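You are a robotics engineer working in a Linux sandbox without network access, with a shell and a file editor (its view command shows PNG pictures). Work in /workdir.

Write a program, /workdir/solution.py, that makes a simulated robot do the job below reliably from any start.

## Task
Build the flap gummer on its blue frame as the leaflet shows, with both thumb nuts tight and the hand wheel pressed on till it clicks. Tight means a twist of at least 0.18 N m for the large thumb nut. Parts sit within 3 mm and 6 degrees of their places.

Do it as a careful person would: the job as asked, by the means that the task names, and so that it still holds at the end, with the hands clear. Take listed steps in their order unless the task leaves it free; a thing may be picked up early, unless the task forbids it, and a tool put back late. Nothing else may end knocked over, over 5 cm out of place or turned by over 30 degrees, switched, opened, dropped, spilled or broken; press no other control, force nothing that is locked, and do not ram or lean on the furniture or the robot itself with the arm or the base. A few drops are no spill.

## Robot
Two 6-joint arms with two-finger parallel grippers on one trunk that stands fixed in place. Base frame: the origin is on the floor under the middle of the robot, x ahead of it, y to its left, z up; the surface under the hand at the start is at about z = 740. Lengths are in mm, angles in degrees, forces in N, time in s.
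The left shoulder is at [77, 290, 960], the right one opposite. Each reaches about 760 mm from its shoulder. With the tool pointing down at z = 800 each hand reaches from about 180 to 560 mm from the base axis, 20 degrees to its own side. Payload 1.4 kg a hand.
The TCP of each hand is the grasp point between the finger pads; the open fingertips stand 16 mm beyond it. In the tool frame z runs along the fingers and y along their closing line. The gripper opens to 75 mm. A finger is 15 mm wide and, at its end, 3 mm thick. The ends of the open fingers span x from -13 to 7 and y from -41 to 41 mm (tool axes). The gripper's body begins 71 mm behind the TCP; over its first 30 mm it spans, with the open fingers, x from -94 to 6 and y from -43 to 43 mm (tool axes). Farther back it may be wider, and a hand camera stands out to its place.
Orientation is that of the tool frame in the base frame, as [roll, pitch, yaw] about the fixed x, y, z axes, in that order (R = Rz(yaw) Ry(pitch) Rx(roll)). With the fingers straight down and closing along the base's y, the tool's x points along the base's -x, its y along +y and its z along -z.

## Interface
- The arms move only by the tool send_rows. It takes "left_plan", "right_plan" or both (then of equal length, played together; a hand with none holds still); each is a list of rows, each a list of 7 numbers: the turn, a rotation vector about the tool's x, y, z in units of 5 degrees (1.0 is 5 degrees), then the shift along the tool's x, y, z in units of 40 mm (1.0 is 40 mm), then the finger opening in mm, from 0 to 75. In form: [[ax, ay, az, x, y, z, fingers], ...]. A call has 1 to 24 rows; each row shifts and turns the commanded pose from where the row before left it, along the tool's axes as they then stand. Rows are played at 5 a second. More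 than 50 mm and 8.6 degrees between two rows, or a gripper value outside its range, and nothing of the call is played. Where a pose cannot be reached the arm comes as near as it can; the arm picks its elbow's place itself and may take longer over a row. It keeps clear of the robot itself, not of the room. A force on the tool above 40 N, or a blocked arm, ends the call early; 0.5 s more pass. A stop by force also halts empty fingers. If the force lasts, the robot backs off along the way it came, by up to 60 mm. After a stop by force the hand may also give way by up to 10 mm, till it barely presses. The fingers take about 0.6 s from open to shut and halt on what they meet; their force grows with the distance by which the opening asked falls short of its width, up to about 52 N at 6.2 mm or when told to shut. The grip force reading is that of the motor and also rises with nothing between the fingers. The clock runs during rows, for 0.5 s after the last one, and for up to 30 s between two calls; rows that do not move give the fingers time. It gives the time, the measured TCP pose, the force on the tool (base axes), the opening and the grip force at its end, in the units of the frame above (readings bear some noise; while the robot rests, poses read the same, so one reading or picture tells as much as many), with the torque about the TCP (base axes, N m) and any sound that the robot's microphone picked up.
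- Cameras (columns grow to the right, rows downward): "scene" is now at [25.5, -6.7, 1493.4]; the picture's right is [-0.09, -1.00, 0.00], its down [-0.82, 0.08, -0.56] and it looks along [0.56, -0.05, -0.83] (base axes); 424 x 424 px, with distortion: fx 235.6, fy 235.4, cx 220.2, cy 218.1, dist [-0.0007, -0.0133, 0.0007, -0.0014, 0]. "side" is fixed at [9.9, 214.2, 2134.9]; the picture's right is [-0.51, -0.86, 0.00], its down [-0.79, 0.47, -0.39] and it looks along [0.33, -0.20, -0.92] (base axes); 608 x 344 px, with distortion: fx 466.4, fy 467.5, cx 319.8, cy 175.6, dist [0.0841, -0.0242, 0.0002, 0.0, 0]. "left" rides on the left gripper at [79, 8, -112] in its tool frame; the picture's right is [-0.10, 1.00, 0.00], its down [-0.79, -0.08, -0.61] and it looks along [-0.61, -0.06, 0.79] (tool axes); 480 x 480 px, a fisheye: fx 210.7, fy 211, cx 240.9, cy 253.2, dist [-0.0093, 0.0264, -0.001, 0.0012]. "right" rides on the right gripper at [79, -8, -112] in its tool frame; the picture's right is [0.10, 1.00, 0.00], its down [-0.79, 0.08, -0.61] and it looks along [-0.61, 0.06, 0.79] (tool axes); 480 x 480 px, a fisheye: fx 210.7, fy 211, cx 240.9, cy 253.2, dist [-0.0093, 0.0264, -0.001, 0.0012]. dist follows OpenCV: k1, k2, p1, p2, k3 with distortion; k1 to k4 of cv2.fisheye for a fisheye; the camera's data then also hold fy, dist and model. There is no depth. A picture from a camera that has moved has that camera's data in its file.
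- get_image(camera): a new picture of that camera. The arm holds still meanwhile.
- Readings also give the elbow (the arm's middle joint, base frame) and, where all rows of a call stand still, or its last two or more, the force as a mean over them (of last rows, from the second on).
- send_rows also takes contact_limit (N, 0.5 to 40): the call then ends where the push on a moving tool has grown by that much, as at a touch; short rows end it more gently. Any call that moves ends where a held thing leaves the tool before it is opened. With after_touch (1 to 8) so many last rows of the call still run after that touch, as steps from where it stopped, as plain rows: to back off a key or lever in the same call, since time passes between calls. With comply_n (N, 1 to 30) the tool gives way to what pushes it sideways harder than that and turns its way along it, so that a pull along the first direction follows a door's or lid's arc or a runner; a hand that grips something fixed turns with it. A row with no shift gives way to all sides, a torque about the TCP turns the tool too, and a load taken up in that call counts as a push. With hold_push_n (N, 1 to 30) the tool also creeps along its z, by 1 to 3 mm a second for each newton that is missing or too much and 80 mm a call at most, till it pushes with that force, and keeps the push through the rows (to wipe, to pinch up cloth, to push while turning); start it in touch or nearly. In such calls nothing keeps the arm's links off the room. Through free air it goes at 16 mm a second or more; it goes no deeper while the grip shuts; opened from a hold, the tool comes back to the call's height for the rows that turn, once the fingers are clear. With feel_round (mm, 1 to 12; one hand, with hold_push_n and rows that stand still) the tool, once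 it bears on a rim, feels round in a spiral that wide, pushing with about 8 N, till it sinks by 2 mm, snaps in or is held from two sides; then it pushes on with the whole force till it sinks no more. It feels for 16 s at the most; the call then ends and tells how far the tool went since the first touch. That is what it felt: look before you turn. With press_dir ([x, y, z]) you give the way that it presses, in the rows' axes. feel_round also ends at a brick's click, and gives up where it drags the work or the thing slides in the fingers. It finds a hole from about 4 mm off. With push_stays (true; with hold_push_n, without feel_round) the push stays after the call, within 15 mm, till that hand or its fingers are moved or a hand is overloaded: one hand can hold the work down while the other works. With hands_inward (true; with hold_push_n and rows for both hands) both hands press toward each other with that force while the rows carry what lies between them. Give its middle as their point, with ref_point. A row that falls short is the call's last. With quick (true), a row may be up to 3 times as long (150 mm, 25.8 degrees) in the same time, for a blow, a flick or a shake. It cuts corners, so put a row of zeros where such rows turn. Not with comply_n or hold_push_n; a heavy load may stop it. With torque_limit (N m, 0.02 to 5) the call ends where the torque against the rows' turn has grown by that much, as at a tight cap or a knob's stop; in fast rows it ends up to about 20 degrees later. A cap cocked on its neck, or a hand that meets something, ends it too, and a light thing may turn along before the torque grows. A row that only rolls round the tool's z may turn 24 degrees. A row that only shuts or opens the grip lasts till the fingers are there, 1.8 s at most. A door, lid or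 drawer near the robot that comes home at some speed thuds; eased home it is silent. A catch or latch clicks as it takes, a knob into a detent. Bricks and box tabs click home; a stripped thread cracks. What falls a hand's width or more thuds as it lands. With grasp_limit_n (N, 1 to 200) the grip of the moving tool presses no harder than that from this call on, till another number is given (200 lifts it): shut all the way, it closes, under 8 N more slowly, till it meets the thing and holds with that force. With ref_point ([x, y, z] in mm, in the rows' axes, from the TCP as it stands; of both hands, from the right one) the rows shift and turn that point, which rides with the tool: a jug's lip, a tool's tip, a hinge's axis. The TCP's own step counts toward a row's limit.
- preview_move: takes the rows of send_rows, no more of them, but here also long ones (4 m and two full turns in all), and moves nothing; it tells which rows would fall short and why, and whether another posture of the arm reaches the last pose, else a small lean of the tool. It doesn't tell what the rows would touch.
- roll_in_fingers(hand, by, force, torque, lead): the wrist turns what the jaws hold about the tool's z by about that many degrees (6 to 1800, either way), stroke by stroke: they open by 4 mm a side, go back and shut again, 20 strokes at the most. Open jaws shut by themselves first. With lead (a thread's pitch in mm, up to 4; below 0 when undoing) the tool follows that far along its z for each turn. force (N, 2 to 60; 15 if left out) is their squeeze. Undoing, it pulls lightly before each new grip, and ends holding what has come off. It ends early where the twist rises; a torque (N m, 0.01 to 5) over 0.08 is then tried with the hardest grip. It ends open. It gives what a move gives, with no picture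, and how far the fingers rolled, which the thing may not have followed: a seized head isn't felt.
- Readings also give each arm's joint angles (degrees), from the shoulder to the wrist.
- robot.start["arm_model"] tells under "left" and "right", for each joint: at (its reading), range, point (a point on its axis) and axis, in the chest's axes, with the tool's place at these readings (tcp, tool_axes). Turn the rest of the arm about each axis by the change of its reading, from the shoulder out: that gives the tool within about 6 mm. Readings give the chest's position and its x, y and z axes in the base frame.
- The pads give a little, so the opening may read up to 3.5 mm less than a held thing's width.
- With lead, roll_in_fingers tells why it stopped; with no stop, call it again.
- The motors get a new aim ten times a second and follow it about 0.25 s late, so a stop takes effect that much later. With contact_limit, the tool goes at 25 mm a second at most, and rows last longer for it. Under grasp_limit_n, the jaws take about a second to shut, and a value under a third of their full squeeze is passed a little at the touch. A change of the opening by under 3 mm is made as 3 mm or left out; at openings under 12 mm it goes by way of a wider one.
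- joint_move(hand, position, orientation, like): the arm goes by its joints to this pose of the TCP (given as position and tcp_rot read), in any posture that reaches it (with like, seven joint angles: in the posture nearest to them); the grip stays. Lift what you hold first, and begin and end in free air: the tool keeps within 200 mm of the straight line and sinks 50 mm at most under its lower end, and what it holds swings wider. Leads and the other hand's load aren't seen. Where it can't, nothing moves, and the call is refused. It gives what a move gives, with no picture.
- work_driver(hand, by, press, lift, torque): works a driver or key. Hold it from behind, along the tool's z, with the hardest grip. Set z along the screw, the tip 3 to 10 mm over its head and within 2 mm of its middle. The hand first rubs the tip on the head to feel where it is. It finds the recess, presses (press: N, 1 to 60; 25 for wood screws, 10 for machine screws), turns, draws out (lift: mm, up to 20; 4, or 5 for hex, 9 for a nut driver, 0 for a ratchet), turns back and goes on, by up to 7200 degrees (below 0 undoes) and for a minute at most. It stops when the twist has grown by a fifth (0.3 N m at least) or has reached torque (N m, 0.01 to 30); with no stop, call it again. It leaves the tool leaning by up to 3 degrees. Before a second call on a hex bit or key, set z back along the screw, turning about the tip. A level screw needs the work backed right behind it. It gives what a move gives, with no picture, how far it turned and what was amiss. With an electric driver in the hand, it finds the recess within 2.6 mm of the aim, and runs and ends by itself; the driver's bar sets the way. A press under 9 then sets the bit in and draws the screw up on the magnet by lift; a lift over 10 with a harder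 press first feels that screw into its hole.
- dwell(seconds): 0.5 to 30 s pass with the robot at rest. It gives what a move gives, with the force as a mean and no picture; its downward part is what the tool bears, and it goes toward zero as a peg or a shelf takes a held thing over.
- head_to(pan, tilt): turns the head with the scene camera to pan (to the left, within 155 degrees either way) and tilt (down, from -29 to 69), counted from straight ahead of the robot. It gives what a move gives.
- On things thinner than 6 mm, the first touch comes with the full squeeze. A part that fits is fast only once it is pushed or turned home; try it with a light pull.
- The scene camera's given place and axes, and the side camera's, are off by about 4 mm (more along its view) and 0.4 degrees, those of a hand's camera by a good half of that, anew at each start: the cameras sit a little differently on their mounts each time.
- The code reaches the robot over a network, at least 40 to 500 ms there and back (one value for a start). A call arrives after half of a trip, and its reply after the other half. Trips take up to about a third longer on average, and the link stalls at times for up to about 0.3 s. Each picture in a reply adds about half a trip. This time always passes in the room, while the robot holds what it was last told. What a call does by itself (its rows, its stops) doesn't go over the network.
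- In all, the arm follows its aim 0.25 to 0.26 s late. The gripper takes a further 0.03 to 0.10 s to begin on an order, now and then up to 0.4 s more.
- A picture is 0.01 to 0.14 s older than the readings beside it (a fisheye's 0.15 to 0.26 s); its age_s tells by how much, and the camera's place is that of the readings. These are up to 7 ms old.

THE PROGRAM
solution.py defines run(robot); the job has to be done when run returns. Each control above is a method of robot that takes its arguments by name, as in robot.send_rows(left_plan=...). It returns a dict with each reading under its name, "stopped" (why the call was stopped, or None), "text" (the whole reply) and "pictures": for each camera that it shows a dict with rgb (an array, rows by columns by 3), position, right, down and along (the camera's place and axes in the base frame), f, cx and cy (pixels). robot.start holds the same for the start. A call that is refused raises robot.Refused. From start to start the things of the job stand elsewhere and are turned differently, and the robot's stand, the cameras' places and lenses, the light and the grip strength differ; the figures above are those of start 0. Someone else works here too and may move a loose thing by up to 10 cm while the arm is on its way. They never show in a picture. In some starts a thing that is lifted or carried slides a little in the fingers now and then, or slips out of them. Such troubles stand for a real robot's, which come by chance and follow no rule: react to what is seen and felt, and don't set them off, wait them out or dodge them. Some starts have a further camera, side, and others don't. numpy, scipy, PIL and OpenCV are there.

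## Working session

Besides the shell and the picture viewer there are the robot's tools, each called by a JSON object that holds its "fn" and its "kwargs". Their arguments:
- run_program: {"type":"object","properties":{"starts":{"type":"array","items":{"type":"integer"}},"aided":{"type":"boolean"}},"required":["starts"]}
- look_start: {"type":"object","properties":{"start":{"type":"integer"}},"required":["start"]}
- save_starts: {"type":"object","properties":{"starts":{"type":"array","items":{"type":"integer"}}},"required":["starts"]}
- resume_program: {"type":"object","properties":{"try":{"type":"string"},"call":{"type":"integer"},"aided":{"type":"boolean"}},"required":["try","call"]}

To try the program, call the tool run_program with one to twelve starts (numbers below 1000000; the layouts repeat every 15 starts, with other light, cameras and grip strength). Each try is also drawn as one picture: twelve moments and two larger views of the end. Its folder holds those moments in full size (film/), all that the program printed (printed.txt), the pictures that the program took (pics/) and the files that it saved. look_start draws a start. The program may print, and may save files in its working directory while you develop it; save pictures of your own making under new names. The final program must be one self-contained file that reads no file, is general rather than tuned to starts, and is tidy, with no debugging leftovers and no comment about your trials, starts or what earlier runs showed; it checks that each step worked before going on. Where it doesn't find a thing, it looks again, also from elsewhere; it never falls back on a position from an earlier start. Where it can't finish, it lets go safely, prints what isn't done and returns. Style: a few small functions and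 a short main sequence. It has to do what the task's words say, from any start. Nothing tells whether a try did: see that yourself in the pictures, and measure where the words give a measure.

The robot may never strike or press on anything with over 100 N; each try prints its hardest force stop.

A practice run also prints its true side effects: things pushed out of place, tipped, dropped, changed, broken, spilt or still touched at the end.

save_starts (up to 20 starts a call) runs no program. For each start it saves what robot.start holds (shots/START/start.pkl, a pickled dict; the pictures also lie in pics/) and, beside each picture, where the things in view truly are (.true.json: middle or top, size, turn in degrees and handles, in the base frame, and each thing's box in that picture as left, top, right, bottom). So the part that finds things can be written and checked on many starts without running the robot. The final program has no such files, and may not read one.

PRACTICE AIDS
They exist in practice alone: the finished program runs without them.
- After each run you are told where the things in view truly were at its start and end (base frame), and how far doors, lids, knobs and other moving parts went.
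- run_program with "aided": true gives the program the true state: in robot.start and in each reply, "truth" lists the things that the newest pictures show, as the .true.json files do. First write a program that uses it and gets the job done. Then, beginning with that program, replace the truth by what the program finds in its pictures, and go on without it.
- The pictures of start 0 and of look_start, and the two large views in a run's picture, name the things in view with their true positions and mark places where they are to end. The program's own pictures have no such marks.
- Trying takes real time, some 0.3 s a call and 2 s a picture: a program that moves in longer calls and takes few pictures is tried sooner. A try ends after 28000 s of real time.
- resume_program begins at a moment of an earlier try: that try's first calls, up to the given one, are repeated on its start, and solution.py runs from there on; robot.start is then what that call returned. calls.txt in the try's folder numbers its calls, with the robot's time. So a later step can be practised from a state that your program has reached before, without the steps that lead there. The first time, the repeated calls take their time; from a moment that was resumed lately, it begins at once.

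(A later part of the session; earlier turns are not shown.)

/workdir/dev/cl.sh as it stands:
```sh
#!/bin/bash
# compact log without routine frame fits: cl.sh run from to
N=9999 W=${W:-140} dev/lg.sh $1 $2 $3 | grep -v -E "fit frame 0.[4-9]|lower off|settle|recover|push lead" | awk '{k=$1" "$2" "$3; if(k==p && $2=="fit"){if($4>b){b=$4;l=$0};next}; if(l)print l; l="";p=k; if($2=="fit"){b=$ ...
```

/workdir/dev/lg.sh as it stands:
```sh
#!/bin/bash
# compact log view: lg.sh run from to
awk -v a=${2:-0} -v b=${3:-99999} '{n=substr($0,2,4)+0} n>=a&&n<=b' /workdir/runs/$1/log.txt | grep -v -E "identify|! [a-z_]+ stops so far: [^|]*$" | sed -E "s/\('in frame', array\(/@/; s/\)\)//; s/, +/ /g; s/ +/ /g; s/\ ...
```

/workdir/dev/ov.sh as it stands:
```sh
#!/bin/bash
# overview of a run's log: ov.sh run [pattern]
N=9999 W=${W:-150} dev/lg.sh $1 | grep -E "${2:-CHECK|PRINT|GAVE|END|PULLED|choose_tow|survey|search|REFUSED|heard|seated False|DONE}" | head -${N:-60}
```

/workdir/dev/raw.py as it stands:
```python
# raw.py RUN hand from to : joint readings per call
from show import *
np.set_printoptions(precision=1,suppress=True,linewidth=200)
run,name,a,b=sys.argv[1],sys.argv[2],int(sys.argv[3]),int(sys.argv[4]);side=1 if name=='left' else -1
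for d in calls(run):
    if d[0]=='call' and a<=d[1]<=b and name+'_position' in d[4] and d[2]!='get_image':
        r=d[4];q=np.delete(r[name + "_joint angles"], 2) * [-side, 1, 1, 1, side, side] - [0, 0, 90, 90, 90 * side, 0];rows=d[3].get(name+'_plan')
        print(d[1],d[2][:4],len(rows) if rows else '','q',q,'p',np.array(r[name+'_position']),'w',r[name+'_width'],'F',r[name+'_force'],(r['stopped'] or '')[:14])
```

```bash
cd /workdir; N=30 W=170 dev/cl.sh 024_start55 670 703; N=30 dev/ov.sh 024_start55 "survey|search|identify|PRINT|plan nut"; C=0 K=nut G=3 S=480 ./py dev/show.py 024_start55 697 699 718; ls runs/024_start55
```

```text
673 fit buffer 0.71 moved [0.1 0.5 0 -0.2 -0.2 -0] @[0 -0.1 -0.1 89.9 32.5 168.5] TRUE [86.4 27.8] foot 171 tilt 1
676 fit buffer 0.63 moved [0 -0.1 0 0 0 0] @[-0.2 0 0 88.7 36 147.2] TRUE [88.8 36.5] foot 147 tilt 1
683 fit buffer 0.60 moved [0 0 0 0 0.1 0] @[-0.9 -0.6 -0.8 89.8 32.6 146.8] TRUE [90.6 32.7] foot 147 tilt 2
685 dip 21.7 went 22.7 F [-0.1 0.7 -0.4]
685 enter 
686 sink True 
687 grip 0/11 -> 17.1 13.0 z 137.7 F [-0.2 0.1 0.7]
688 grip 39/200 -> 39.1 0.1 z 138.0 F [-1.0 0.4 0.3]
690 fit buffer 0.66 moved [0 0 0 0.1 -0.3 1.5] @[0 0 0 89.7 35.3 118.7] TRUE [90 35.7] foot 119 tilt 0
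690 see_mounted [0 0 0 0.1 -0.3 1.5] 
690 mount 
690 CHECKPOINT 12
690 plan nut 12.9 r w25 t10 c0 [398 -241]>[382 35] q[46 48 -31 -22 5 34] 
690 plan nut 9.3 l w25 t0 c0 [368 589]>[382 35] q[-35 35 -10 -27 -2 86] 
694 fit nut 0.49 moved [0.4 0.1 0 -17.4 -5.4 1.2] z 1.2 
694 pick False 
694 plan nut 12.9 r w25 t10 c0 [398 -241]>[382 35] q[46 48 -31 -22 5 34] 
694 plan nut 9.3 l w25 t0 c0 [350 585]>[382 35] q[-35 35 -10 -27 -2 86] 
697 fit nut 0.49 moved [-0.3 -0.7 0 1.1 3.8 -1.9] z -1.9 
699 fit nut 0.34 moved [0 -0.3 0 -0.5 -0.2 4.9] z 3.0 
702 dip 14.9 went 7.0 F [-2.2 -1.7 2.1]
702 along sight -2.0
703 grip 0/200 -> 31.6 57.9 z 20.0 F [0.3 -0.6 0.5]
703 PRINT Trying again since the fingers did not get the nut.
87 survey 21 missing [] offsets [1.5 -0.1 -0.1 2.3 1.1 -2.3] [1 -0.5 -0.3 -1.6 1.1 -0.3] cpu54
91 PRINT Trying again since the buffer is not where it was.
104 search 21 missing [] offsets [1.5 -0.1 -0.1 2.3 1.1 -2.3] [1 -0.5 -0.3 -1.6 1.1 -0.3] 
690 plan nut 12.9 r w25 t10 c0 [398 -241]>[382 35] q[46 48 -31 -22 5 34] 
690 plan nut 9.3 l w25 t0 c0 [368 589]>[382 35] q[-35 35 -10 -27 -2 86] 
694 plan nut 12.9 r w25 t10 c0 [398 -241]>[382 35] q[46 48 -31 -22 5 34] 
694 plan nut 9.3 l w25 t0 c0 [350 585]>[382 35] q[-35 35 -10 -27 -2 86] 
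703 PRINT Trying again since the fingers did not get the nut.
712 search 21 missing [] offsets [1.5 -0.1 -0.1 2.3 1.1 -2.3] [1 -0.5 -0.3 -1.6 1.1 -0.3] 
712 plan nut 12.9 r w25 t10 c0 [398 -241]>[382 35] q[46 48 -31 -22 5 34] 
712 plan nut inf 
836 plan nut inf 
843 PRINT Trying again since the nut is not where it was.
853 search 20 missing ['nut'] offsets [1.5 -0.1 -0.1 2.3 1.1 -2.3] [1 -0.5 -0.3 -1.6 1.1 -0.3] 
929 survey 21 missing [] offsets [1.5 0 0.1 1.8 1.1 -2.5] [1 -0.8 -0.2 -1.3 1.1 -0.5] cpu18
929 plan nut 21.9 r w25 t50 c0 [717 -174]>[348 -72] q[21 38 30 -73 48 80] || l w25 t0 c0 [348 -72]>[415 211] q[-9 24 8 -34 -1 91] 
949 plan nut 9.1 l w25 t0 c0 [349 -67]>[415 211] q[-9 24 8 -34 -1 91] 
1265 PRINT Trying again since the table does not go in.
calls.txt
dump.pkl
film
film.png
log.txt
pics
printed.txt
solution.py
```

View /tmp/o.png

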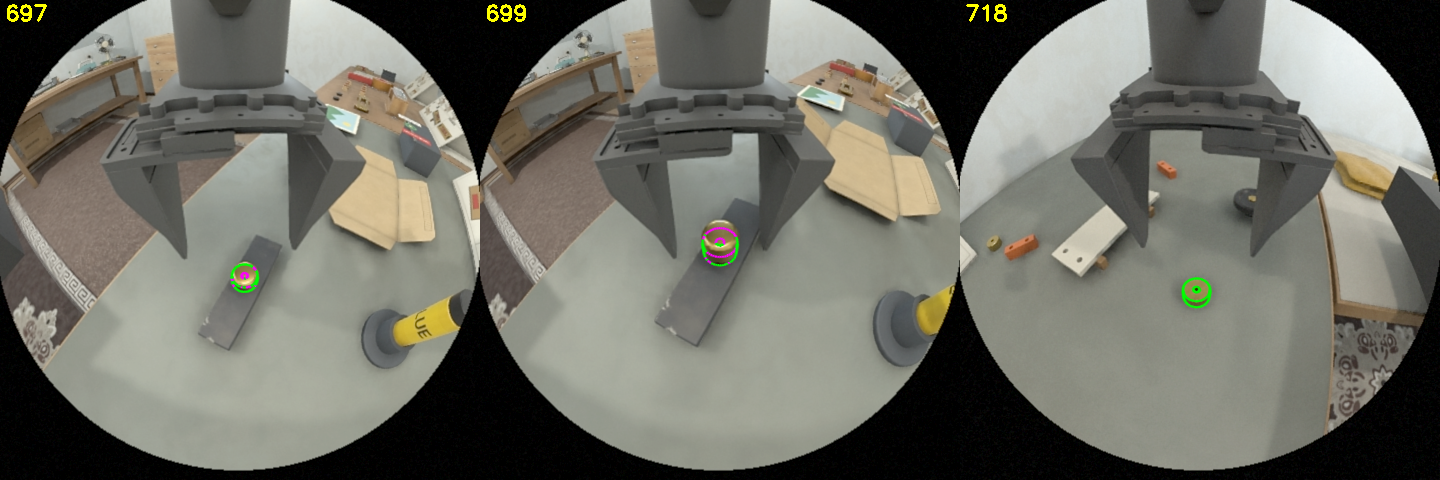

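```bash
cd /workdir; N=22 W=170 dev/cl.sh 024_start55 834 856; echo; N=50 W=150 dev/cl.sh 024_start55 1195 1300 | grep -v "fit frame"
```

```text
834 grip 0/200 -> 24.4 58.0 z 144.0 F [-1.7 -1.7 0.4]
835 grip 44/200 -> 44.2 0.0 z 144.1 F [0.6 0.6 0.3]
836 screw_on 
836 CHECKPOINT 13
836 plan nut inf 
843 fit nut 0.41 moved [0.1 7.9 0 -27.6 0.2 5.8] z 12.7 
843 PRINT Trying again since the nut is not where it was.
844 grip 75/200 -> 74.8 0.1 z 101.9 F [4.1 2.4 1.0]
845 grip 75/200 -> 74.8 0.0 z 101.5 F [2.6 1.9 -0.8]
853 search 20 missing ['nut'] offsets [1.5 -0.1 -0.1 2.3 1.1 -2.3] [1 -0.5 -0.3 -1.6 1.1 -0.3] 

1195 dip 11.5 went 0.4 F [0.3 -0.9 3.7]
1195 along sight 1.1
1196 grip 0/200 -> 55.2 57.8 z 21.9 F [0.1 -0.9 -0.1]
1197 pick True 
1200 fit table 0.84 moved [0.1 -1.6 0 0.7 -0.2 -0.6] @[-0.4 1.9 0.3 1.2 -40.2 113.5] TRUE [-0.4 -39] foot 112 tilt 2
1202 fit table 0.78 moved [-0.3 -5.5 0 0.1 -0.1 -0.5] @[-0.7 12.5 0.1 -2.4 -39.4 100.3] TRUE [-1.4 -39.2] foot 84 tilt 13
1209 fit table 0.59 moved [0 3.9 0.1 -2.3 -0.1 3.6] @[-4.5 16.1 -1 -1.3 -41.6 107.8] TRUE [-3 -41.5] foot 84 tilt 13
1216 dip 34.5 went 12.8 F [1.7 -1.1 8.6]
1218 fit table 0.61 moved [-0.4 0.8 -0.2 -2.1 -0.3 2.9] @[0.1 9.3 -1 2.3 -38 97.7] TRUE [1.6 -38.6] foot 83 tilt 9
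1225 fit table 0.63 moved [-0.2 0.3 0 0 0 -0.2] @[-4.8 2.7 -0.4 -6.8 -50.6 103.5] TRUE [-8.3 -50.7] foot 97 tilt 6
1232 dip 33.0 went 2.8 F [6.4 -5.7 14.8]
1235 fit table 0.63 moved [-0.1 -0.1 0 -0.1 0 0] @[-5 2.4 0.3 -7.3 -48 102.2] TRUE [-6.9 -47.4] foot 97 tilt 6
1242 fit table 0.65 moved [0.1 -0.1 0 0 0 0] @[-4.3 1 -0.1 -5.7 -46.4 101.3] TRUE [-4.2 -45.8] foot 100 tilt 5
1249 dip 31.8 went 3.0 F [-8.3 5.7 10.8]
1252 fit table 0.65 moved [0 -0.1 0 0 0 0] @[-4.8 1.5 0.3 -4.6 -45 102.6] TRUE [-3.4 -44.6] foot 100 tilt 5
1259 fit table 0.63 moved [0 0.1 0 0.1 0 -0] @[-3.9 1.1 -0.2 -4.4 -42 102] TRUE [-2.8 -42.5] foot 101 tilt 4
1265 dip 30.8 went 1.6 F [3.9 -4.3 12.1]
1265 PRINT Trying again since the table does not go in.
1269 fit table 0.71 moved [0 0 0 0 0.1 0.1] @[3.4 -1 -51.2 -233.6 44.4 5.2] TRUE [-229 41.9] foot 1 tilt 4
1272 grip 0/200 -> 55.2 58.2 z 22.2 F [1.0 -4.1 3.1]
1273 grip 75/200 -> 75.0 0.1 z 21.7 F [0.3 -0.7 0.5]
1274 set_down 
1274 plan table 16.8 l w56 t0 c0 [363 -111]>[472 115] q[-31 50 -21 -30 -1 -67] 
1277 fit table 0.93 moved [0.1 0 0.1 -2.1 -4.2 2.2] z 2.2 
1279 fit table 0.92 moved [0.1 -0.3 0.2 0 1 0.1] z 2.3 
1283 dip 12.5 went 2.8 F [-1.1 3.3 3.8]
1283 along sight -0.3
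1284 grip 0/200 -> 55.2 58.0 z 20.6 F [2.3 -4.5 1.4]
1285 pick True 
1288 fit table 0.83 moved [0 3.8 0.1 0.1 -0.1 -0.5] @[-0.1 -3.6 0.4 1.2 -39 111] TRUE [3.9 -40.2] foot 109 tilt 4
1290 fit table 0.84 moved [0 6.9 -0.1 4.5 0 0.2] @[-1.7 -8.4 -0.2 4.9 -39.2 104.7] TRUE [3.5 -38.2] foot 94 tilt 9
1297 fit table 0.57 moved [-0.5 2.3 -0.4 0.5 -0.3 3.7] @[0.8 -1.9 -0.2 -1.3 -39.7 112] TRUE [-0.4 -39] foot 102 tilt 6
```

```bash
cd /workdir; for s in 52 57 45; do echo == $s; N=40 W=190 dev/ov.sh 024_start$s "PRINT|survey|search|stopped|plan.*inf|draw_nearer|reach|DONE|END" | sed -E 's/offsets.*//; s/the commanded pose is.*//'; done
```

```text
== 52
84 survey 21 missing [] 
301 survey 21 missing [] 
549 PRINT Trying again since the brass roller sticks on its way down.
811 ! send_rows left hand out of reach approached as far as the arm can: row 14 (row 14: joint 4 at its end (1 is at the shoulder); short by 10.0 mm and 2.0 degrees)
812 pick TROUBLE the left arm was stopped: out of reach
812 PRINT Trying again since the left arm was stopped: out of reach.
823 search 21 missing [] 
1247 ! send_rows stopped in row 5 (right hand): the force on the tool passed its limit at 56 N (the readings are from after the stop); 
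1248 enter TROUBLE the right arm was stopped: stopped in row 5 (right hand): the force on the tool passed its limit at 56 N (the readings are from after the stop); 
1248 mount TROUBLE the right arm was stopped: stopped in row 5 (right hand): the force on the tool passed its limit at 56 N (the readings are from after the stop); 
1248 PRINT Trying again since the right arm was stopped: stopped in row 5 (right hand): the force on the tool passed its limit at 56 N (the readings are from after the stop); the commanded p
1379 ALL DONE
== 57
87 survey 21 missing [] 
307 PRINT Trying again since the fingers did not get the block.
316 search 20 missing ['block'] 
466 PRINT Trying again since the trough does not go in.
793 survey 21 missing [] 
818 plan red roller inf 
894 survey 21 missing [] 
1182 ! send_rows stopped in row 22 (right hand): the held thing left the tool; 
1193 ! send_rows stopped in row 1 (right hand): the held thing left the tool; 
1204 ! send_rows stopped in row 4 (right hand): the held thing left the tool; 
1233 ! send_rows stopped in row 24 (right hand): the held thing left the tool; 
1498 plan fence inf 
1532 plan fence inf 
1550 draw_nearer 
1619 ALL DONE
== 45
96 survey 21 missing [] 
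107 PRINT Trying again since the block is not where it was.
116 search 21 missing [] 
1226 PRINT Trying again since the hand wheel does not click.
1479 ALL DONE
```

```bash
cd /workdir; N=22 W=150 dev/cl.sh 024_start52 280 310 | grep -v "fit frame"; echo; N=30 W=150 dev/cl.sh 024_start52 505 552| grep -v "fit frame"; echo; N=12 W=170 dev/cl.sh 024_start52 803 813;  echo; N=30 W=150 dev/cl.sh 024_start52 1225 1249| grep -v "fit frame"
```

```text
301 survey 21 missing [] offsets [-2.6 -0.6 -0.6 -4.8 -0.6 1] [-3.2 -0.2 -0.1 2.6 -0.7 2.8] cpu112
301 choose_tow [492 -166 39] > [413 -122 89] n 2 cost 12 way ['block'] cpu6
301 plan block 19.8 l w20.6 t40 c0 [522 -34]>[452 116] q[-12 42 12 -60 -38 -72] || l w20.6 t20 c0 [452 116]>[399 -32] q[-44 43 -13 -38 15 43] 
305 fit block 0.67 moved [-0.2 0.3 -0.3 -0.1 -0.4 3] z 3.0 
307 fit block 0.63 moved [-0.5 0.3 -0.3 0.4 0.5 0.6] z 3.6 

507 fit trough 0.55 moved [-0.1 5.4 -0.1 -4 -0.1 1.5] @[-0.7 -1 -0.2 -0.5 12.7 37.2] TRUE [2.4 13] foot 37 tilt 1
512 dip 21.3 went 12.7 F [-0.4 -1.6 2.4]
512 enter 
513 sink True 
514 grip 0/200 -> 49.6 58.2 z 46.5 F [1.4 1.7 0.4]
515 grip 58/200 -> 57.6 0.1 z 46.6 F [0.5 0.7 -0.9]
517 fit trough 0.58 moved [-2.8 0.3 0 -0.4 -1.9 2.4] @[-2.8 0.3 0 -0.4 13.5 25.4] TRUE [1.3 14.9] foot 24 tilt 0
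517 see_mounted [-2.8 0.3 0 1.9 -0.7 2.4] 
517 mount cpu5
517 CHECKPOINT 3
517 plan brass roller 13.8 l w34 t0 c0 [563 142]>[399 -17] q[-48 48 -9 -43 11 -48] 
524 fit brass roller 0.46 moved [0 -0.3 0.1 -1 2.9 0.7] z 25.7 
526 fit brass roller 0.42 moved [0 -0.4 -0.2 0.7 -0.1 0.7] z 26.4 
529 grip 0/200 -> 33.3 57.9 z 34.1 F [-1.4 0.9 0.5]
530 pick True 
534 fit brass roller 0.59 moved [0 0 0.2 -0.1 0 -0.4] @[-1.3 0.4 -0.2 -3.6 13.1 153.7] TRUE [2.1 18] foot 127 tilt 89
537 fit brass roller 0.57 moved [0 0.1 -0.1 0 0.1 0] @[-0.4 0.4 -0.2 -0.5 14.3 125.1] TRUE [10.3 14.4] foot 101 tilt 90
540 dip 24.3 went 19.4 F [-0.6 0.3 -3.7]
540 enter 
542 fit brass roller 0.52 moved [0 -0.1 0 -0.1 0 0] @[-0.2 0.1 -0.1 0 14.3 93.9] TRUE [10.3 14.4] foot 70 tilt 90
545 dip 21.3 went 14.4 F [0.0 0.6 -2.9]
545 enter 
549 PRINT Trying again since the brass roller sticks on its way down.

805 grip 0/200 -> 20.8 58.1 z 25.0 F [1.5 0.9 -0.6]
806 grip 42/200 -> 41.9 0.1 z 25.0 F [0.8 1.8 -0.4]
807 set_down 
807 plan cap 12.7 l w57.8 t0 c0 [391 225]>[410 71] q[-36 42 -15 -21 1 -59] 
811 ! send_rows out of reach approached as far as the arm can: row 14 (row 14: joint 4 at its end (1 is at the shoulder); short by 10.0 mm and 2.0 degrees)
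812 PRINT Trying again since the left arm was stopped: out of reach.
813 grip 42/200 -> 41.9 0.1 z 324.0 F [-0.9 -0.6 0.4]

1227 fit table 0.77 moved [0.2 -0.3 0.1 2.4 -0.8 2.5] z 16.5 
1229 fit table 0.73 moved [0.1 0.2 0 -1 -0.9 -1] z 15.5 
1231 grip 0/200 -> 55.0 57.6 z 30.8 F [-3.5 -1.1 0.0]
1232 pick True 
1236 fit table 0.76 moved [-0.1 -0.5 0 -1.1 0.1 0.2] @[-0.3 -1.2 0.4 1.4 -37.4 117.2] TRUE [3.2 -41] foot 118 tilt 1
1239 fit table 0.82 moved [-0.1 -16.5 -0.1 1.4 -0.1 -0] @[-1.1 -11.7 0.2 4.6 -39.4 102] TRUE [4.2 -41] foot 88 tilt 11
1246 fit table 0.72 moved [0.1 4.5 -0.2 -1.2 0 0.9] @[-2.9 -18.2 0 5.4 -43.5 108.5] TRUE [10.2 -41.7] foot 85 tilt 15
1247 ! send_rows stopped in row 5: the force on the tool passed its limit at 56 N 
1248 PRINT Trying again since the right arm was stopped: stopped in row 5: the force on the tool passed its limit at 56 N (the readings a
```

```bash
cd /workdir; N=12 W=150 dev/cl.sh 024_start57 296 318 | grep -v "fit frame"; echo; N=30 W=150 dev/cl.sh 024_start57 420 468| grep -v "fit frame"; echo; N=24 W=190 dev/ov.sh 024_start57 "CHECKPOINT [5-8]|plan (red|block)|survey|tow|PULLED" | tail -22| sed -E 's/offsets.*//'
```

```text
300 fit block 0.64 moved [0.8 0.2 0 1.2 5.2 2.3] z 2.3 
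302 fit block 0.74 moved [0.6 -0.6 -0.4 -1.4 -0.2 0.8] z 3.1 
307 grip 0/200 -> 0.0 38.5 z 65.3 F [1.0 1.0 4.7]
307 PRINT Trying again since the fingers did not get the block.
308 grip 0/200 -> 0.0 38.7 z 65.0 F [0.1 1.5 5.6]
309 grip 20/200 -> 20.0 0.1 z 64.2 F [-1.2 -0.3 1.5]
316 search 20 missing ['block'] offsets [-0.1 -0.5 0 -0.9 0.1 2.5] [-0.3 -0.3 -0.3 -0.5 -0.7 -0.4] cpu8
316 plan block 17.2 l w20.6 t40 c0 [361 570]>[456 -143] q[-62 72 -46 -39 38 -114] 
316 plan block 19.3 l w20.6 t0 c0 [448 204]>[376 164] q[-16 33 23 -55 0 74] || r w20.6 t20 c0 [376 164]>[456 -143] q[22 32 11 -62 -3 -10] 
316 plan block 20.4 l w26.6 t0 c0 [496 149]>[380 172] q[-23 39 12 -50 0 -10] || r w20.6 t30 c0 [380 172]>[456 -143] q[23 26 24 -79 -5 -10] 

420 dip 25.6 went 20.9 F [0.3 0.6 -0.9]
420 enter 
422 fit trough 0.52 moved [-0.1 -0.1 -0.1 0.1 -0.1 0] @[0.2 0 -0.1 -0.7 14.2 78.4] TRUE [0 15.2] foot 77 tilt 1
424 dip 12.1 went 11.8 F [1.4 -0.6 -1.3]
424 enter 
427 fit trough 0.55 moved [0 0.5 -0.6 -2.7 0.4 1.8] @[0 -0.5 -0.6 2.8 15.4 37.7] TRUE [1.2 15.9] foot 36 tilt 1
434 fit trough 0.56 moved [-0.1 -0.5 0.8 1.1 0.1 -1.2] @[-0.3 0.8 1 -2.5 13.4 35.7] TRUE [-3.4 13.8] foot 35 tilt 1
436 dip 21.1 went 9.5 F [-3.8 3.9 0.5]
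438 fit trough 0.59 moved [-0.1 0.4 -0.8 -1.6 0 1.4] @[0.4 -1.4 -0.6 5.1 16.9 31.8] TRUE [2.6 17.7] foot 30 tilt 0
445 fit trough 0.54 moved [0 -0.4 0.9 1.5 0.2 -1] @[0.5 0.6 0.6 -3 15 31.7] TRUE [-3.9 16] foot 31 tilt 1
447 dip 17.4 went 5.8 F [-5.9 5.8 0.3]
449 fit trough 0.55 moved [-0.2 -0.1 -1.1 -1.5 -0.1 1.7] @[0.5 0.4 -1.2 -0.2 15.6 36.3] TRUE [-3 15.8] foot 33 tilt 2
456 fit trough 0.58 moved [0.1 -0.3 0.8 0.9 0.3 -0.6] @[0.9 1 0.8 -1.5 15 35.8] TRUE [-3 15.8] foot 32 tilt 2
463 dip 20.8 went 8.2 F [-3.3 4.8 1.4]
465 fit trough 0.58 moved [0.6 3.9 1 -3.1 -0.3 -1.5] @[-0.6 2.2 1.1 0 13.9 36.8] TRUE [-3.2 14.8] foot 36 tilt 2
466 dip 22.1 went 10.6 F [-3.5 2.9 0.4]
466 PRINT Trying again since the trough does not go in.

128 plan block 17.6 l w20.6 t20 c0 [441 -53]>[360 568] q[39 40 9 -52 20 78] || l w20.6 t10 c0 [360 568]>[414 63] q[-33 39 -7 -37 7 41] 
149 plan block 16.7 l w20.6 t0 c0 [424 135]>[448 204] q[-19 44 4 -46 0 -73] || l w20.6 t10 c0 [448 204]>[414 63] q[-33 39 -7 -37 7 41] 
187 PULLED [598 -10 109] want [538 -1 125] got [549 16 130] pin off [9.3 11]
187 choose_tow [549 16 130] > [420 -15 86] n 2 cost 12 way ['block'] 
187 plan block 16.7 l w20.6 t0 c0 [385 179]>[452 452] q[16 47 -2 -43 0 -78] || l w20.6 t10 c0 [452 452]>[411 76] q[-32 36 -4 -40 4 25] 
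228 PULLED [549 16 130] want [513 -19 110] got [527 -26 106] pin off [7.5 -6.8]
228 choose_tow [527 -26 106] > [455 -35 112] n 2 cost 12 way ['buffer'] cpu12
271 PULLED [527 -26 106] want [467 -14 123] got [476 -3 128] pin off [5.7 1.9]
271 choose_tow [476 -3 128] > [438 -37 108] n 1 cost 8 way [] 
293 PULLED [476 -3 128] want [438 -37 108] got [453 -52 101] pin off [4.2 -13.6]
293 choose_tow [453 -52 101] > [453 -52 101] n 0 cost 2 way ['fence'] 
293 plan block 17.2 l w20.6 t40 c0 [361 570]>[456 -143] q[-62 72 -46 -39 38 -114] 
293 plan block 19.3 l w20.6 t0 c0 [448 204]>[376 164] q[-16 33 23 -55 0 74] || r w20.6 t20 c0 [376 164]>[456 -143] q[22 32 11 -62 -3 -10] 
293 plan block 16.1 l w20.6 t40 c0 [457 455]>[456 -143] q[-62 72 -46 -39 38 -114] 
293 plan block 20.4 l w26.6 t0 c0 [496 149]>[380 172] q[-23 39 12 -50 0 -10] || r w20.6 t30 c0 [380 172]>[456 -143] q[23 26 24 -79 -5 -10] 
316 plan block 17.2 l w20.6 t40 c0 [361 570]>[456 -143] q[-62 72 -46 -39 38 -114] 
316 plan block 19.3 l w20.6 t0 c0 [448 204]>[376 164] q[-16 33 23 -55 0 74] || r w20.6 t20 c0 [376 164]>[456 -143] q[22 32 11 -62 -3 -10] 
316 plan block 20.4 l w26.6 t0 c0 [496 149]>[380 172] q[-23 39 12 -50 0 -10] || r w20.6 t30 c0 [380 172]>[456 -143] q[23 26 24 -79 -5 -10] 
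360 plan block 9.1 l w20.6 t10 c0 [448 204]>[420 37] q[-35 45 -12 -39 7 43] 
360 plan block 9.3 l w20.6 t20 c0 [496 149]>[420 37] q[-38 38 -1 -50 14 45] 
632 CHECKPOINT 5
632 plan block 19.0 l w26.6 t0 c0 [496 149]>[372 160] q[-25 39 13 -50 0 -8] || r w20.6 t20 c0 [372 160]>[451 -140] q[23 29 8 -55 -3 -11] 
```

```bash
cd /workdir; N=40 W=170 dev/lg.sh 024_start57 425 447; echo;  N=40 W=170 dev/lg.sh 024_start57 302 307; ./py dev/raw.py 024_start57 left 302 307; N=24 W=190 dev/ov.sh 024_start57 "CHECKPOINT [7-8]|plan (red)|survey" | tail -9| sed -E 's/offsets.*//'
```

```text
426 lower off [0 -0.1 0 0.1 -0.4 0.2] 
427 fit trough 0.55 moved [0 0.5 -0.6 -2.7 0.4 1.8] @[0 -0.5 -0.6 2.8 15.4 37.7] TRUE [1.2 15.9] foot 36 tilt 1
427 fit trough 0.53 moved [0.5 -0.6 0 2.1 0 0.5] @[-0.5 0.7 0 3 15.7 36.3] TRUE [1.2 15.9] foot 36 tilt 1
427 fit trough 0.51 moved [0.3 1.5 0 0.9 0.3 -0.6] @[-0.3 -1.4 0 -5.9 15.6 35.2] TRUE [1.2 15.9] foot 36 tilt 1
427 fit trough 0.53 moved [0.5 -0.6 0.4 -0.1 -0.1 4.3] @[-0.5 0.7 0.4 0.1 15.9 35.1] TRUE [1.2 15.9] foot 36 tilt 1
427 fit trough 0.52 moved [0.5 5.3 0.2 -2.4 0 -0.7] @[-0.4 0.7 0.3 0.3 15.9 35.3] TRUE [1.2 15.9] foot 36 tilt 1
427 fit trough 0.53 moved [-0.1 -3.5 -0.6 5.7 0.7 2] @[0.1 -2.4 -0.6 -3.8 15.1 37] TRUE [1.2 15.9] foot 36 tilt 1
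427 fit trough 0.25 moved [0 -2 -0.8 -0.4 -0.3 2.2] @[0.1 14 -0.7 -3.1 16.2 39] TRUE [1.2 15.9] foot 36 tilt 1
427 fit trough 0.23 moved [-0.1 -4.5 -1.3 4.6 0.3 1.2] @[0.2 -7.4 -1.3 -0.6 15.4 35.8] TRUE [1.2 15.9] foot 36 tilt 1
427 fit trough 0.25 moved [-0.2 1.9 -1.2 -1.9 0.1 -2.5] @[0.2 17.2 -1.2 -5.3 15.8 34.9] TRUE [1.2 15.9] foot 36 tilt 1
427 fit trough 0.14 moved [0.2 -2.6 -0.1 -1.8 -0.4 2.7] @[-0.3 -16.4 -0.2 7.5 16.2 39] TRUE [1.2 15.9] foot 36 tilt 1
427 fit frame 0.46 moved [0.2 0.3 0 -0.7 0 0.9] z 5.0 
433 settle 6 calls left [-0.4 -0.4 -0.1 0.2 -1.1 0]
434 fit trough 0.56 moved [-0.1 -0.5 0.8 1.1 0.1 -1.2] @[-0.3 0.8 1 -2.5 13.4 35.7] TRUE [-3.4 13.8] foot 35 tilt 1
434 fit frame 0.44 moved [-0.2 -0.1 0 0 -0.5 -0.3] z 4.7 
435 settle 1 calls left [0.2 -0.2 -0.3 -0.2 0.1 0]
436 dip 21.1 went 9.5 F [-3.8 3.9 0.5]
437 lower off [0.2 0.9 -0.3 4.8 -1.4 4.2] 
438 fit trough 0.59 moved [-0.1 0.4 -0.8 -1.6 0 1.4] @[0.4 -1.4 -0.6 5.1 16.9 31.8] TRUE [2.6 17.7] foot 30 tilt 0
438 fit frame 0.40 moved [0 0 -0.1 0.2 -0.2 0.2] z 4.9 
444 settle 6 calls left [0 -0.9 0.3 0.6 -0.6 0]
445 fit trough 0.54 moved [0 -0.4 0.9 1.5 0.2 -1] @[0.5 0.6 0.6 -3 15 31.7] TRUE [-3.9 16] foot 31 tilt 1
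445 fit trough 0.48 moved [0.1 0.4 0.6 7.9 0.5 -0.8] @[0.4 -0.2 0.3 -4.4 14.7 32] TRUE [-3.9 16] foot 31 tilt 1
445 fit trough 0.49 moved [0.3 0.7 0.5 1.1 0.1 -1.8] @[0.2 -0.5 0.3 -7.6 15.1 31] TRUE [-3.9 16] foot 31 tilt 1
445 fit trough 0.54 moved [0.4 -1 1.3 3.1 -0.1 2.5] @[0.2 1.2 1 -4.6 15.3 30.2] TRUE [-3.9 16] foot 31 tilt 1
445 fit trough 0.53 moved [0.4 4.9 1.3 0.8 -0.1 -2.5] @[0.2 1.3 1 -4.4 15.3 30.4] TRUE [-3.9 16] foot 31 tilt 1
445 fit trough 0.48 moved [-0.1 -4 -0.3 7.1 0.5 0.6] @[0.6 -1.7 -0.6 -6.8 14.7 32.7] TRUE [-3.9 16] foot 31 tilt 1
445 fit trough 0.22 moved [0.4 -2.1 0.5 -2.3 -0.5 4.5] @[0.2 14.3 0.4 -1.9 15.6 37] TRUE [-3.9 16] foot 31 tilt 1
445 fit trough 0.26 moved [0.2 -3.2 -1.7 6.9 0.4 0.5] @[0.5 -8.5 -2.1 -4.7 14.8 32.2] TRUE [-3.9 16] foot 31 tilt 1
445 fit trough 0.23 moved [0 1.9 -0.9 -1.7 -0.6 -0.9] @[0.4 17.3 -1 -5.9 15.8 32.4] TRUE [-3.9 16] foot 31 tilt 1
445 fit trough 0.14 moved [-0.1 -1.9 -0.4 -2.1 -0.1 2.2] @[0.7 -16.9 -0.7 5.6 15.2 36.4] TRUE [-3.9 16] foot 31 tilt 1
445 fit frame 0.44 moved [0.1 0 0 -0.5 0.2 -0.4] z 4.5 
446 settle 1 calls left [0.3 -0.5 -0.4 -0.7 0.1 0]
447 dip 17.4 went 5.8 F [-5.9 5.8 0.3]

302 fit block 0.74 moved [0.6 -0.6 -0.4 -1.4 -0.2 0.8] z 3.1 
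306 settle 3 calls left [-1.2 4.1 -0.9 -10.4 -5 -28.2]
307 grip 0/200 -> 0.0 38.5 z 65.3 F [1.0 1.0 4.7]
307 pick TROUBLE the fingers did not get the block
307 PRINT Trying again since the fingers did not get the block.
303 send 9 q [ 40.4  55.   -7.5 -39.  -41.3  73.5] p [462.5 457.  803.7] w 47.6 F [-2.8, -1.1, 14.1] 
304 send 4 q [ 40.4  55.5  -8.4 -37.7 -41.3  72.8] p [461.7 456.7 804. ] w 47.6 F [-5.2, -3.3, 16.0] 
305 send 4 q [ 40.3  53.   -3.  -45.3 -41.1  74.7] p [463.1 456.4 799.8] w 47.6 F [-3.4, -0.9, 12.7] 
306 send 4 q [ 40.3  53.6  -4.4 -43.4 -41.1  74.5] p [463.5 456.8 800.7] w 47.6 F [-4.0, -3.3, 16.1] 
307 send 4 q [ 40.1  53.4  -4.6 -47.2 -41.4  73.8] p [473.7 462.9 802.2] w 0.0 F [1.0, 1.0, 4.7] 
87 survey 21 missing [] 
793 survey 21 missing [] 
818 CHECKPOINT 7
818 plan red roller inf 
894 survey 21 missing [] 
894 plan red roller 17.4 l w27.8 t0 c0 [650 296]>[435 -55] q[-54 59 -32 -38 27 -31] 
931 CHECKPOINT 8
```

```bash
cd /workdir; C=0 K=block G=3 S=480 ./py dev/show.py 024_start57 300 302 314; N=16 W=150 dev/cl.sh 024_start57 1175 1240 | grep -E "left the|PRINT|plan|push_home|CHECK"; N=40 W=150 dev/cl.sh 024_start45 1130 1230 | grep -v "fit frame" | cut -c1-120 | head -50
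```

```text
1182 ! send_rows stopped in row 22: the held thing left the tool; 
1193 ! send_rows stopped in row 1: the held thing left the tool; 
1204 ! send_rows stopped in row 4: the held thing left the tool; 
1130 rub [132.1 22.7 56.4] F [9.7 -2.1 0.5]
1131 rub [131.7 23 53.7] F [13.1 -2.3 5.3]
1132 rub [131.8 24 54.4] F [9.1 -0.3 4.1]
1132 thread False 
1138 fit wheel 0.10 moved [-0.7 -0.1 0 0 0.7 -1.9] @[1 86.7 -4.4 131.1 18.4 61.1] 
1151 rub [131.6 22.6 55.9] F [10.4 0.8 4.1]
1152 rub [131.4 22.5 55.3] F [11.6 1.1 4.5]
1153 rub [131.4 21.8 56.1] F [8.7 1.1 0.6]
1154 rub [131.2 22 54.7] F [12.6 -3.6 3.4]
1155 rub [131.9 22.6 56.4] F [8.3 1.4 1.2]
1156 rub [131.2 22.7 54.5] F [11.6 -1.7 3.9]
1157 rub [131.4 23 55.1] F [9 2.6 4.2]
1157 thread False 
1169 rub [131.3 26.2 52.6] F [11.5 -2.1 1.9]
1170 rub [131.4 26.2 52.7] F [10.3 -0.8 2]
1171 rub [131.5 26.2 53.1] F [9.2 -3.8 -0.2]
1172 rub [131.2 25.8 52] F [11.1 0.7 2.5]
1173 rub [132.1 26 53.6] F [8.9 -0.2 0.1]
1174 rub [131.3 25.8 51.8] F [11.1 -2.3 3.5]
1175 rub [131.6 26.9 52.5] F [9.8 -2.1 1.9]
1175 thread False 
1181 fit wheel 0.05 moved [0.2 0.8 0 0.1 -0.2 2.7] @[1.8 84.8 -2.8 135.6 22.8 57.6] 
1194 rub [130.8 20.8 56.3] F [10 0.5 2.8]
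1195 rub [131 21 56] F [11.7 -2.1 1.8]
1196 rub [131.5 22 57] F [10.2 -0.6 -0.8]
1197 rub [131 22.3 55.3] F [11.3 -2.8 2.5]
1198 rub [131.4 22.6 56.4] F [8.9 0.7 -0.4]
1199 rub [130.8 23.1 54.7] F [12.7 -1.8 3.7]
1200 rub [131.1 23.1 54.8] F [10 -0.4 2]
1200 thread False 
1212 rub [130.6 21.9 55.5] F [9.1 0 0.4]
1213 rub [130.6 21.9 55.4] F [10.9 -0.5 2.7]
1214 rub [130.8 21.4 56.4] F [8.6 -1.5 -1.5]
1215 rub [130.7 21.4 55.2] F [11.2 -1.6 2.5]
1216 rub [130.8 20.8 57.6] F [8.5 1.5 -1]
1217 rub [130.5 20.3 55.5] F [12 -2.2 3.8]
1218 rub [130.5 20.6 55.9] F [10.2 0.6 1.4]
1218 thread False 
1223 fit wheel 0.16 moved [0.7 0.3 0 0 -0.8 0.2] @[-1.3 87.7 -3.7 132.4 18.9 72.3] 
1226 PRINT Trying again since the hand wheel does not click.
```

View /tmp/o.png

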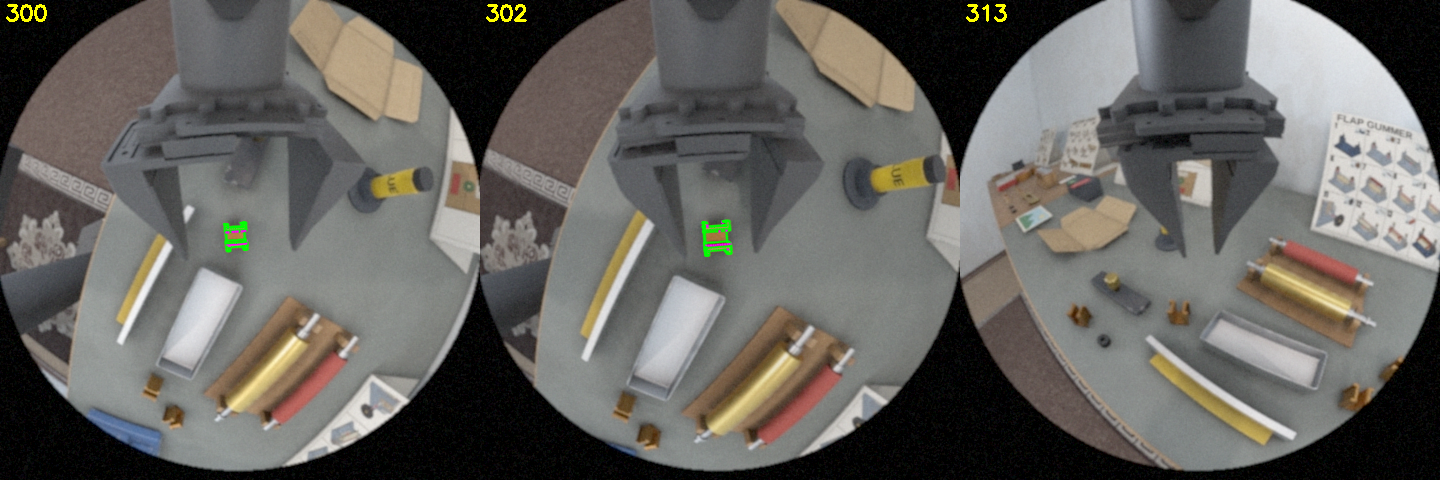

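```bash
cd /workdir; for r in 024_start29 024_start53 024_start69 024_start35 023_start48 023_start58; do echo == $r; N=44 W=125 dev/ov.sh $r "PRINT|stopped in|thud|heard|GAVE|DONE|END" | grep -v TROUBLE | sed -E 's/offsets.*//; s/the commanded pose is.*//; s/Trying again since//; s/send_rows//; s/stopped in row [0-9]+//; s/\((left|right) hand\)//' | cut -c1-95; done
```

```text
== 024_start29
106 !   : the held thing left the tool; 
107 PRINT  the right arm was stopped:  : the held thing left the tool; the comm
152 !   : the force on the tool passed its limit at 40 N (the readings are from after th
244 !   : the held thing left the tool; 
245 PRINT  the right arm was stopped:  : the held thing left the tool; the comm
290 PRINT  the trough is not where it was.
385 !   : the force on the tool passed its limit at 40 N (the readings are from after th
386 PRINT  the right arm was stopped:  : the force on the tool passed its limit
950 !   : the held thing left the tool; 
965 !   : the force on the tool passed its limit at 40 N (the readings are from after th
966 PRINT  the right arm was stopped:  : the force on the tool passed its limit
970 !   : the force on the tool passed its limit at 40 N (the readings are from after th
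1091 PRINT  the nut does not go on its stud.
1203 PRINT  the nut does not go on its stud.
1304 PRINT  the nut does not go on its stud.
1438 PRINT  the nut does not go on its stud.
1543 PRINT  the nut does not go on its stud.
1636 PRINT  the nut does not go on its stud.
1646 GAVE UP 12 the nut could not be fitted
1704 !   : the force on the tool passed its limit at 40 N (the readings are from after 
1827 !   : the held thing left the tool; 
1885 !   : the held thing left the tool; 
1899 !   : the held thing left the tool; 
1924 !   : the held thing left the tool; 
1985 !  heard: snap
2055 !   : the force on the tool passed its limit at 40 N (the readings are from after t
2056 PRINT  the right arm was stopped:  : the force on the tool passed its limi
2059 END py" line 1268 in travel
== 024_start53
277 !   : the held thing left the tool; 
278 PRINT  the left arm was stopped:  : the held thing left the tool; the comman
648 PRINT  the fingers did not get the buffer.
674 !  the right forearm leant on something up to 30 N |  : the arm was blocked (forear
675 PRINT  the right arm was stopped:  : the arm was blocked (forearm on somet
837 PRINT  the buffer is not where it was.
1214 GAVE UP 11 the buffer is not to be found
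1338 PRINT  the nut does not go on its stud.
1447 PRINT  the nut does not go on its stud.
1593 PRINT  the nut is not on its stud.
1746 PRINT  the nut does not go on its stud.
1840 PRINT  the nut does not go on its stud.
1953 PRINT  the nut does not go on its stud.
1962 GAVE UP 12 the nut could not be fitted
1977 !  heard: thud |  : the held thing left the tool; 
1978 PRINT  the right arm was stopped:  : the held thing left the tool; the com
1991 END ^^^^^^^
== 024_start69
306 PRINT  the trough does not go in.
423 PRINT  the wiper does not go in.
464 PRINT  the wiper does not go in.
542 PRINT  the wiper does not go in.
559 !   : the force on the tool passed its limit at 40 N (the readings are from after the
560 PRINT  the left arm was stopped:  : the force on the tool passed its limit a
600 PRINT  the wiper does not go in.
653 PRINT  the wiper does not go in.
698 PRINT  the wiper does not go in.
708 GAVE UP 4 the wiper could not be fitted
931 PRINT  the nut is not where it was.
1114 PRINT  the nut does not go on its stud.
1116 !   : the force on the tool passed its limit at 40 N (the readings are from after t
1334 PRINT  the nut is not where it was.
1615 GAVE UP 13 the nut is not to be found
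1650 !  heard: snap
1679 PRINT  the fingers did not get the table.
1810 PRINT  the fingers did not get the table.
1819 PRINT  the table is out of reach.
1828 PRINT  the table is out of reach.
1951 END py" line 1268 in travel
== 024_start35
390 PRINT  the wiper does not go in.
432 PRINT  the wiper does not go in.
1071 !  heard: snap
1215 ALL DONE
== 023_start48
142 !  heard: thud |  : the held thing left the tool; 
143 PRINT  the left arm was stopped:  : the held thing left the tool; the comman
543 PRINT  the block is not where it was.
936 !   : the held thing left the tool; 
1108 !   : the held thing left the tool; 
1119 !   : the held thing left the tool; 
1139 !   : the held thing left the tool; 
1150 !   : the held thing left the tool; 
1161 !   : the held thing left the tool; 
1172 !   : the held thing left the tool; 
1182 !   : the held thing left the tool; 
1204 !   : the held thing left the tool; 
1233 END ^^^^^^^
== 023_start58
161 !   : the held thing left the tool; 
274 !   : the arm was blocked; 
384 !   : the held thing left the tool; 
385 PRINT  the left arm was stopped:  : the held thing left the tool; the comman
453 !   : the force on the tool passed its limit at 40 N (the readings are from after th
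454 PRINT  the right arm was stopped:  : the force on the tool passed its limit
518 !  heard: thud |  : the held thing left the tool; 
519 PRINT  the left arm was stopped:  : the held thing left the tool; the comman
622 PRINT  the brass roller does not go in.
1090 PRINT  the nut is not where it was.
1111 !   : the held thing left the tool; 
1112 PRINT  the right arm was stopped:  : the held thing left the tool; the com
1131 !   : the held thing left the tool; 
1132 PRINT  the right arm was stopped:  : the held thing left the tool; the com
1151 !   : the held thing left the tool; 
1152 PRINT  the right arm was stopped:  : the held thing left the tool; the com
1214 END py" line 1255 in travel
```

```bash
cd /workdir; N=40 W=150 dev/cl.sh 024_start29 935 1092 | grep -v "fit frame" | head -50; echo; N=14 W=170 dev/lg.sh 024_start29 377 386; ./py dev/raw.py 024_start29 right 380 386;  N=14 W=170 dev/lg.sh 024_start69 551 560;  ./py dev/raw.py 024_start69 left 554 560
```

```text
935 dip 21.6 went 11.4 F [-3.6 -2.6 -0.6]
935 enter 
936 twist -0.03 arc 130 short [0 0.1 -0.2 0 0 -0.3] T [0.02 -0.07 -0.03] gap 24.6 55.9
937 grip 0/200 -> 24.6 56.0 z 158.3 F [3.8 4.8 3.1]
938 grip 46/200 -> 45.6 0.1 z 156.6 F [4.1 4.5 2.2]
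947 fit nut 0.73 moved [0.1 -0.1 0 -0.4 -0.4 0.5] @[-0.1 0.1 0 -89.5 35.7 134] 
947 see_mounted [0.1 -0.1 0 0.4 -0.4 7] 
950 ! send_rows stopped in row 4: the held thing left the tool; 
952 grip 0/20 -> 0.0 43.1 z 169.7 F [-4.9 -3.6 -0.5]
954 twist 0.01 arc 190 short [0.9 -1.1 1.1 3.3 1.1 1.4] T [-0.09 0.18 0.01] gap 0.0 43.0
955 grip 45/200 -> 44.7 0.1 z 147.0 F [-2.0 -3.0 -3.2]
959 fit nut 0.67 moved [0.2 0 0 -0.9 -1.4 0.8] @[-0.2 0.1 0 -88.7 36.5 134.7] 
959 see_mounted [0.2 0 0 1.3 -1.1 7.7] 
963 grip 0/20 -> 25.2 14.5 z 138.8 F [-24.9 -21.4 2.8]
965 ! send_rows stopped in row 7: the force on the tool passed its limit at 40 N 
966 PRINT Trying again since the right arm was stopped: stopped in row 7: the force on the tool passed its limit at 40 N (the readings ar
967 grip 0/20 -> 24.3 17.9 z 141.5 F [-9.2 -7.7 -4.2]
968 grip 44/200 -> 44.4 0.1 z 141.5 F [-0.5 -0.2 0.3]
970 ! send_rows stopped in row 3: the force on the tool passed its limit at 40 N 
971 plan nut 22.2 r w25 t30 c0 [492 -674]>[384 128] q[55 54 -9 -79 -4 -6] || l w25 t10 c0 [384 128]>[434 24] q[-35 47 -31 -25 7 42] 
975 fit nut 0.74 moved [-0.4 0 0 0.6 -0.6 2.6] z 2.6 
977 fit nut 0.70 moved [0.1 -1.5 0 -0.8 -0.7 -0.2] z 2.4 
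980 dip 11.6 went 2.6 F [-2.2 0.4 2.0]
980 along sight -1.3
981 grip 0/200 -> 24.9 56.3 z 20.5 F [-0.2 0.2 -0.1]
982 pick True 
986 fit nut 0.61 moved [0 -0.3 0 -0.7 0 0] @[0.7 0 -5.4 -195.6 -5.3 23.6] 
989 grip 0/200 -> 24.9 55.9 z 23.8 F [-1.2 -1.7 -1.5]
990 grip 46/200 -> 45.9 0.0 z 23.9 F [-0.7 -1.4 -0.4]
991 set_down 
991 plan nut 12.4 l w25 t10 c0 [388 133]>[434 24] q[-35 47 -31 -25 7 42] 
998 fit nut 0.79 moved [-0.4 1.2 0 -1.8 2.1 -0.1] z -0.1 
1000 fit nut 0.78 moved [-0.1 0.3 0 -1 -0.8 0.7] z 0.7 
1003 dip 13.0 went 3.7 F [-2.9 0.5 3.2]
1003 along sight -0.5
1004 grip 0/200 -> 24.9 56.2 z 19.3 F [-1.5 0.4 0.0]
1005 pick True 
1008 fit nut 0.69 moved [0 -0.2 0 -1.2 -0.1 -0] @[0.5 -0.4 0.2 -89.8 35.8 172.5] 
1011 fit nut 0.61 moved [-0.1 -0.1 0 -0.6 -0.2 0] @[0.3 0 0.1 -90.1 35.6 147.5] 
1016 dip 21.5 went 1.3 F [-1.2 -0.2 4.6]

379 fit wiper 0.87 moved [-0.1 -0.1 -0.3 0.7 1.6 -0.7] z -0.7 
379 fit wiper 0.48 moved [-0.1 7.7 179.6 -0.1 -23.7 -4.8] z -4.8 
381 fit wiper 0.82 moved [-0.7 0.5 0 0 -0.9 -1.5] z -2.2 
384 settle 2 calls left [0 0.5 0.2 0.9 -0.3 1.7]
385 ! send_rows stopped in row 2 (right hand): the force on the tool passed its limit at 40 N (the readings are from after the stop); the commanded pose is now the measur
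386 pick TROUBLE the right arm was stopped: stopped in row 2 (right hand): the force on the tool passed its limit at 40 N (the readings are from after the stop); the comm
386 PRINT Trying again since the right arm was stopped: stopped in row 2 (right hand): the force on the tool passed its limit at 40 N (the readings are from after the sto
380 send 9 q [-38.6  45.3  -3.8 -55.3  -2.8 -18.4] p [ 413.9 -575.1  784.6] w 29.1 F [-1.7, 1.1, -0.2] 
382 send 8 q [-38.5  46.8  -3.  -57.8  -2.8 -18.7] p [ 414.6 -575.   770.8] w 29.1 F [-0.8, 1.7, -0.8] 
383 send 4 q [-38.7  46.8  -3.1 -57.9  -2.8 -18.6] p [ 414.8 -576.1  771. ] w 29.1 F [0.4, -1.3, 0.8] 
384 send 4 q [-38.7  46.8  -2.1 -58.9  -2.6 -18.6] p [ 413.3 -574.1  767.2] w 29.1 F [-0.7, -1.0, 0.0] 
385 send 4 q [-38.7  46.8  -2.4 -58.5  -2.8 -18.6] p [ 413.2 -575.1  768.5] w 7.2 F [1.6, 0.2, 0.0] stopped in row
386 join  q [-38.7  46.8  -2.4 -58.5  -2.8 -18.6] p [ 412.9 -575.3  768.5] w 7.2 F [0.3, -1.0, 0.2] 
551 grip 29/200 -> 29.3 0.0 z 28.7 F [0.0 -0.1 0.9]
552 set_down 
552 recover 
552 plan wiper 14.5 l w8.2 t20 c0 [169 556]>[449 416] q[20 41 -4 -30 -18 -115] 
555 fit wiper 0.86 moved [-1 -0.8 -0.1 2.8 -1.6 -2.2] z -2.2 
555 fit wiper 0.28 moved [0 0.3 179.8 2 -1.2 0.1] z 0.1 
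557 fit wiper 0.81 moved [-0.6 -0.3 0 0.8 -0.2 0.2] z -2.0 
558 settle 0 calls left [0.1 -0.2 0.2 -0.2 0 -0.1]
559 ! send_rows stopped in row 2 (left hand): the force on the tool passed its limit at 40 N (the readings are from after the stop); the commanded pose is now the measure
560 pick TROUBLE the left arm was stopped: stopped in row 2 (left hand): the force on the tool passed its limit at 40 N (the readings are from after the stop); the comman
560 PRINT Trying again since the left arm was stopped: stopped in row 2 (left hand): the force on the tool passed its limit at 40 N (the readings are from after the stop)
554 join  q [ 71.    6.1  39.4 -53.7 -18.3 -71.9] p [163.9 564.2 845.2] w 75.0 F [0.5, -0.7, 0.1] 
556 send 10 q [ 70.6  16.   46.  -70.1 -18.3 -71.1] p [165.7 561.2 781.4] w 29.1 F [-0.4, -0.9, -0.5] 
558 send 8 q [ 70.4  19.2  46.1 -73.2 -18.  -71.2] p [166.4 562.9 767.1] w 29.1 F [-0.2, 1.7, 0.5] 
559 send 4 q [ 70.3  18.8  46.  -73.3 -18.  -71.2] p [167.3 565.1 769.2] w 7.3 F [-0.5, -0.6, 0.5] stopped in row
560 join  q [ 70.4  18.8  46.  -73.3 -18.  -71.2] p [167.3 565.2 769.2] w 7.3 F [-0.2, 0.4, 0.8] 
```

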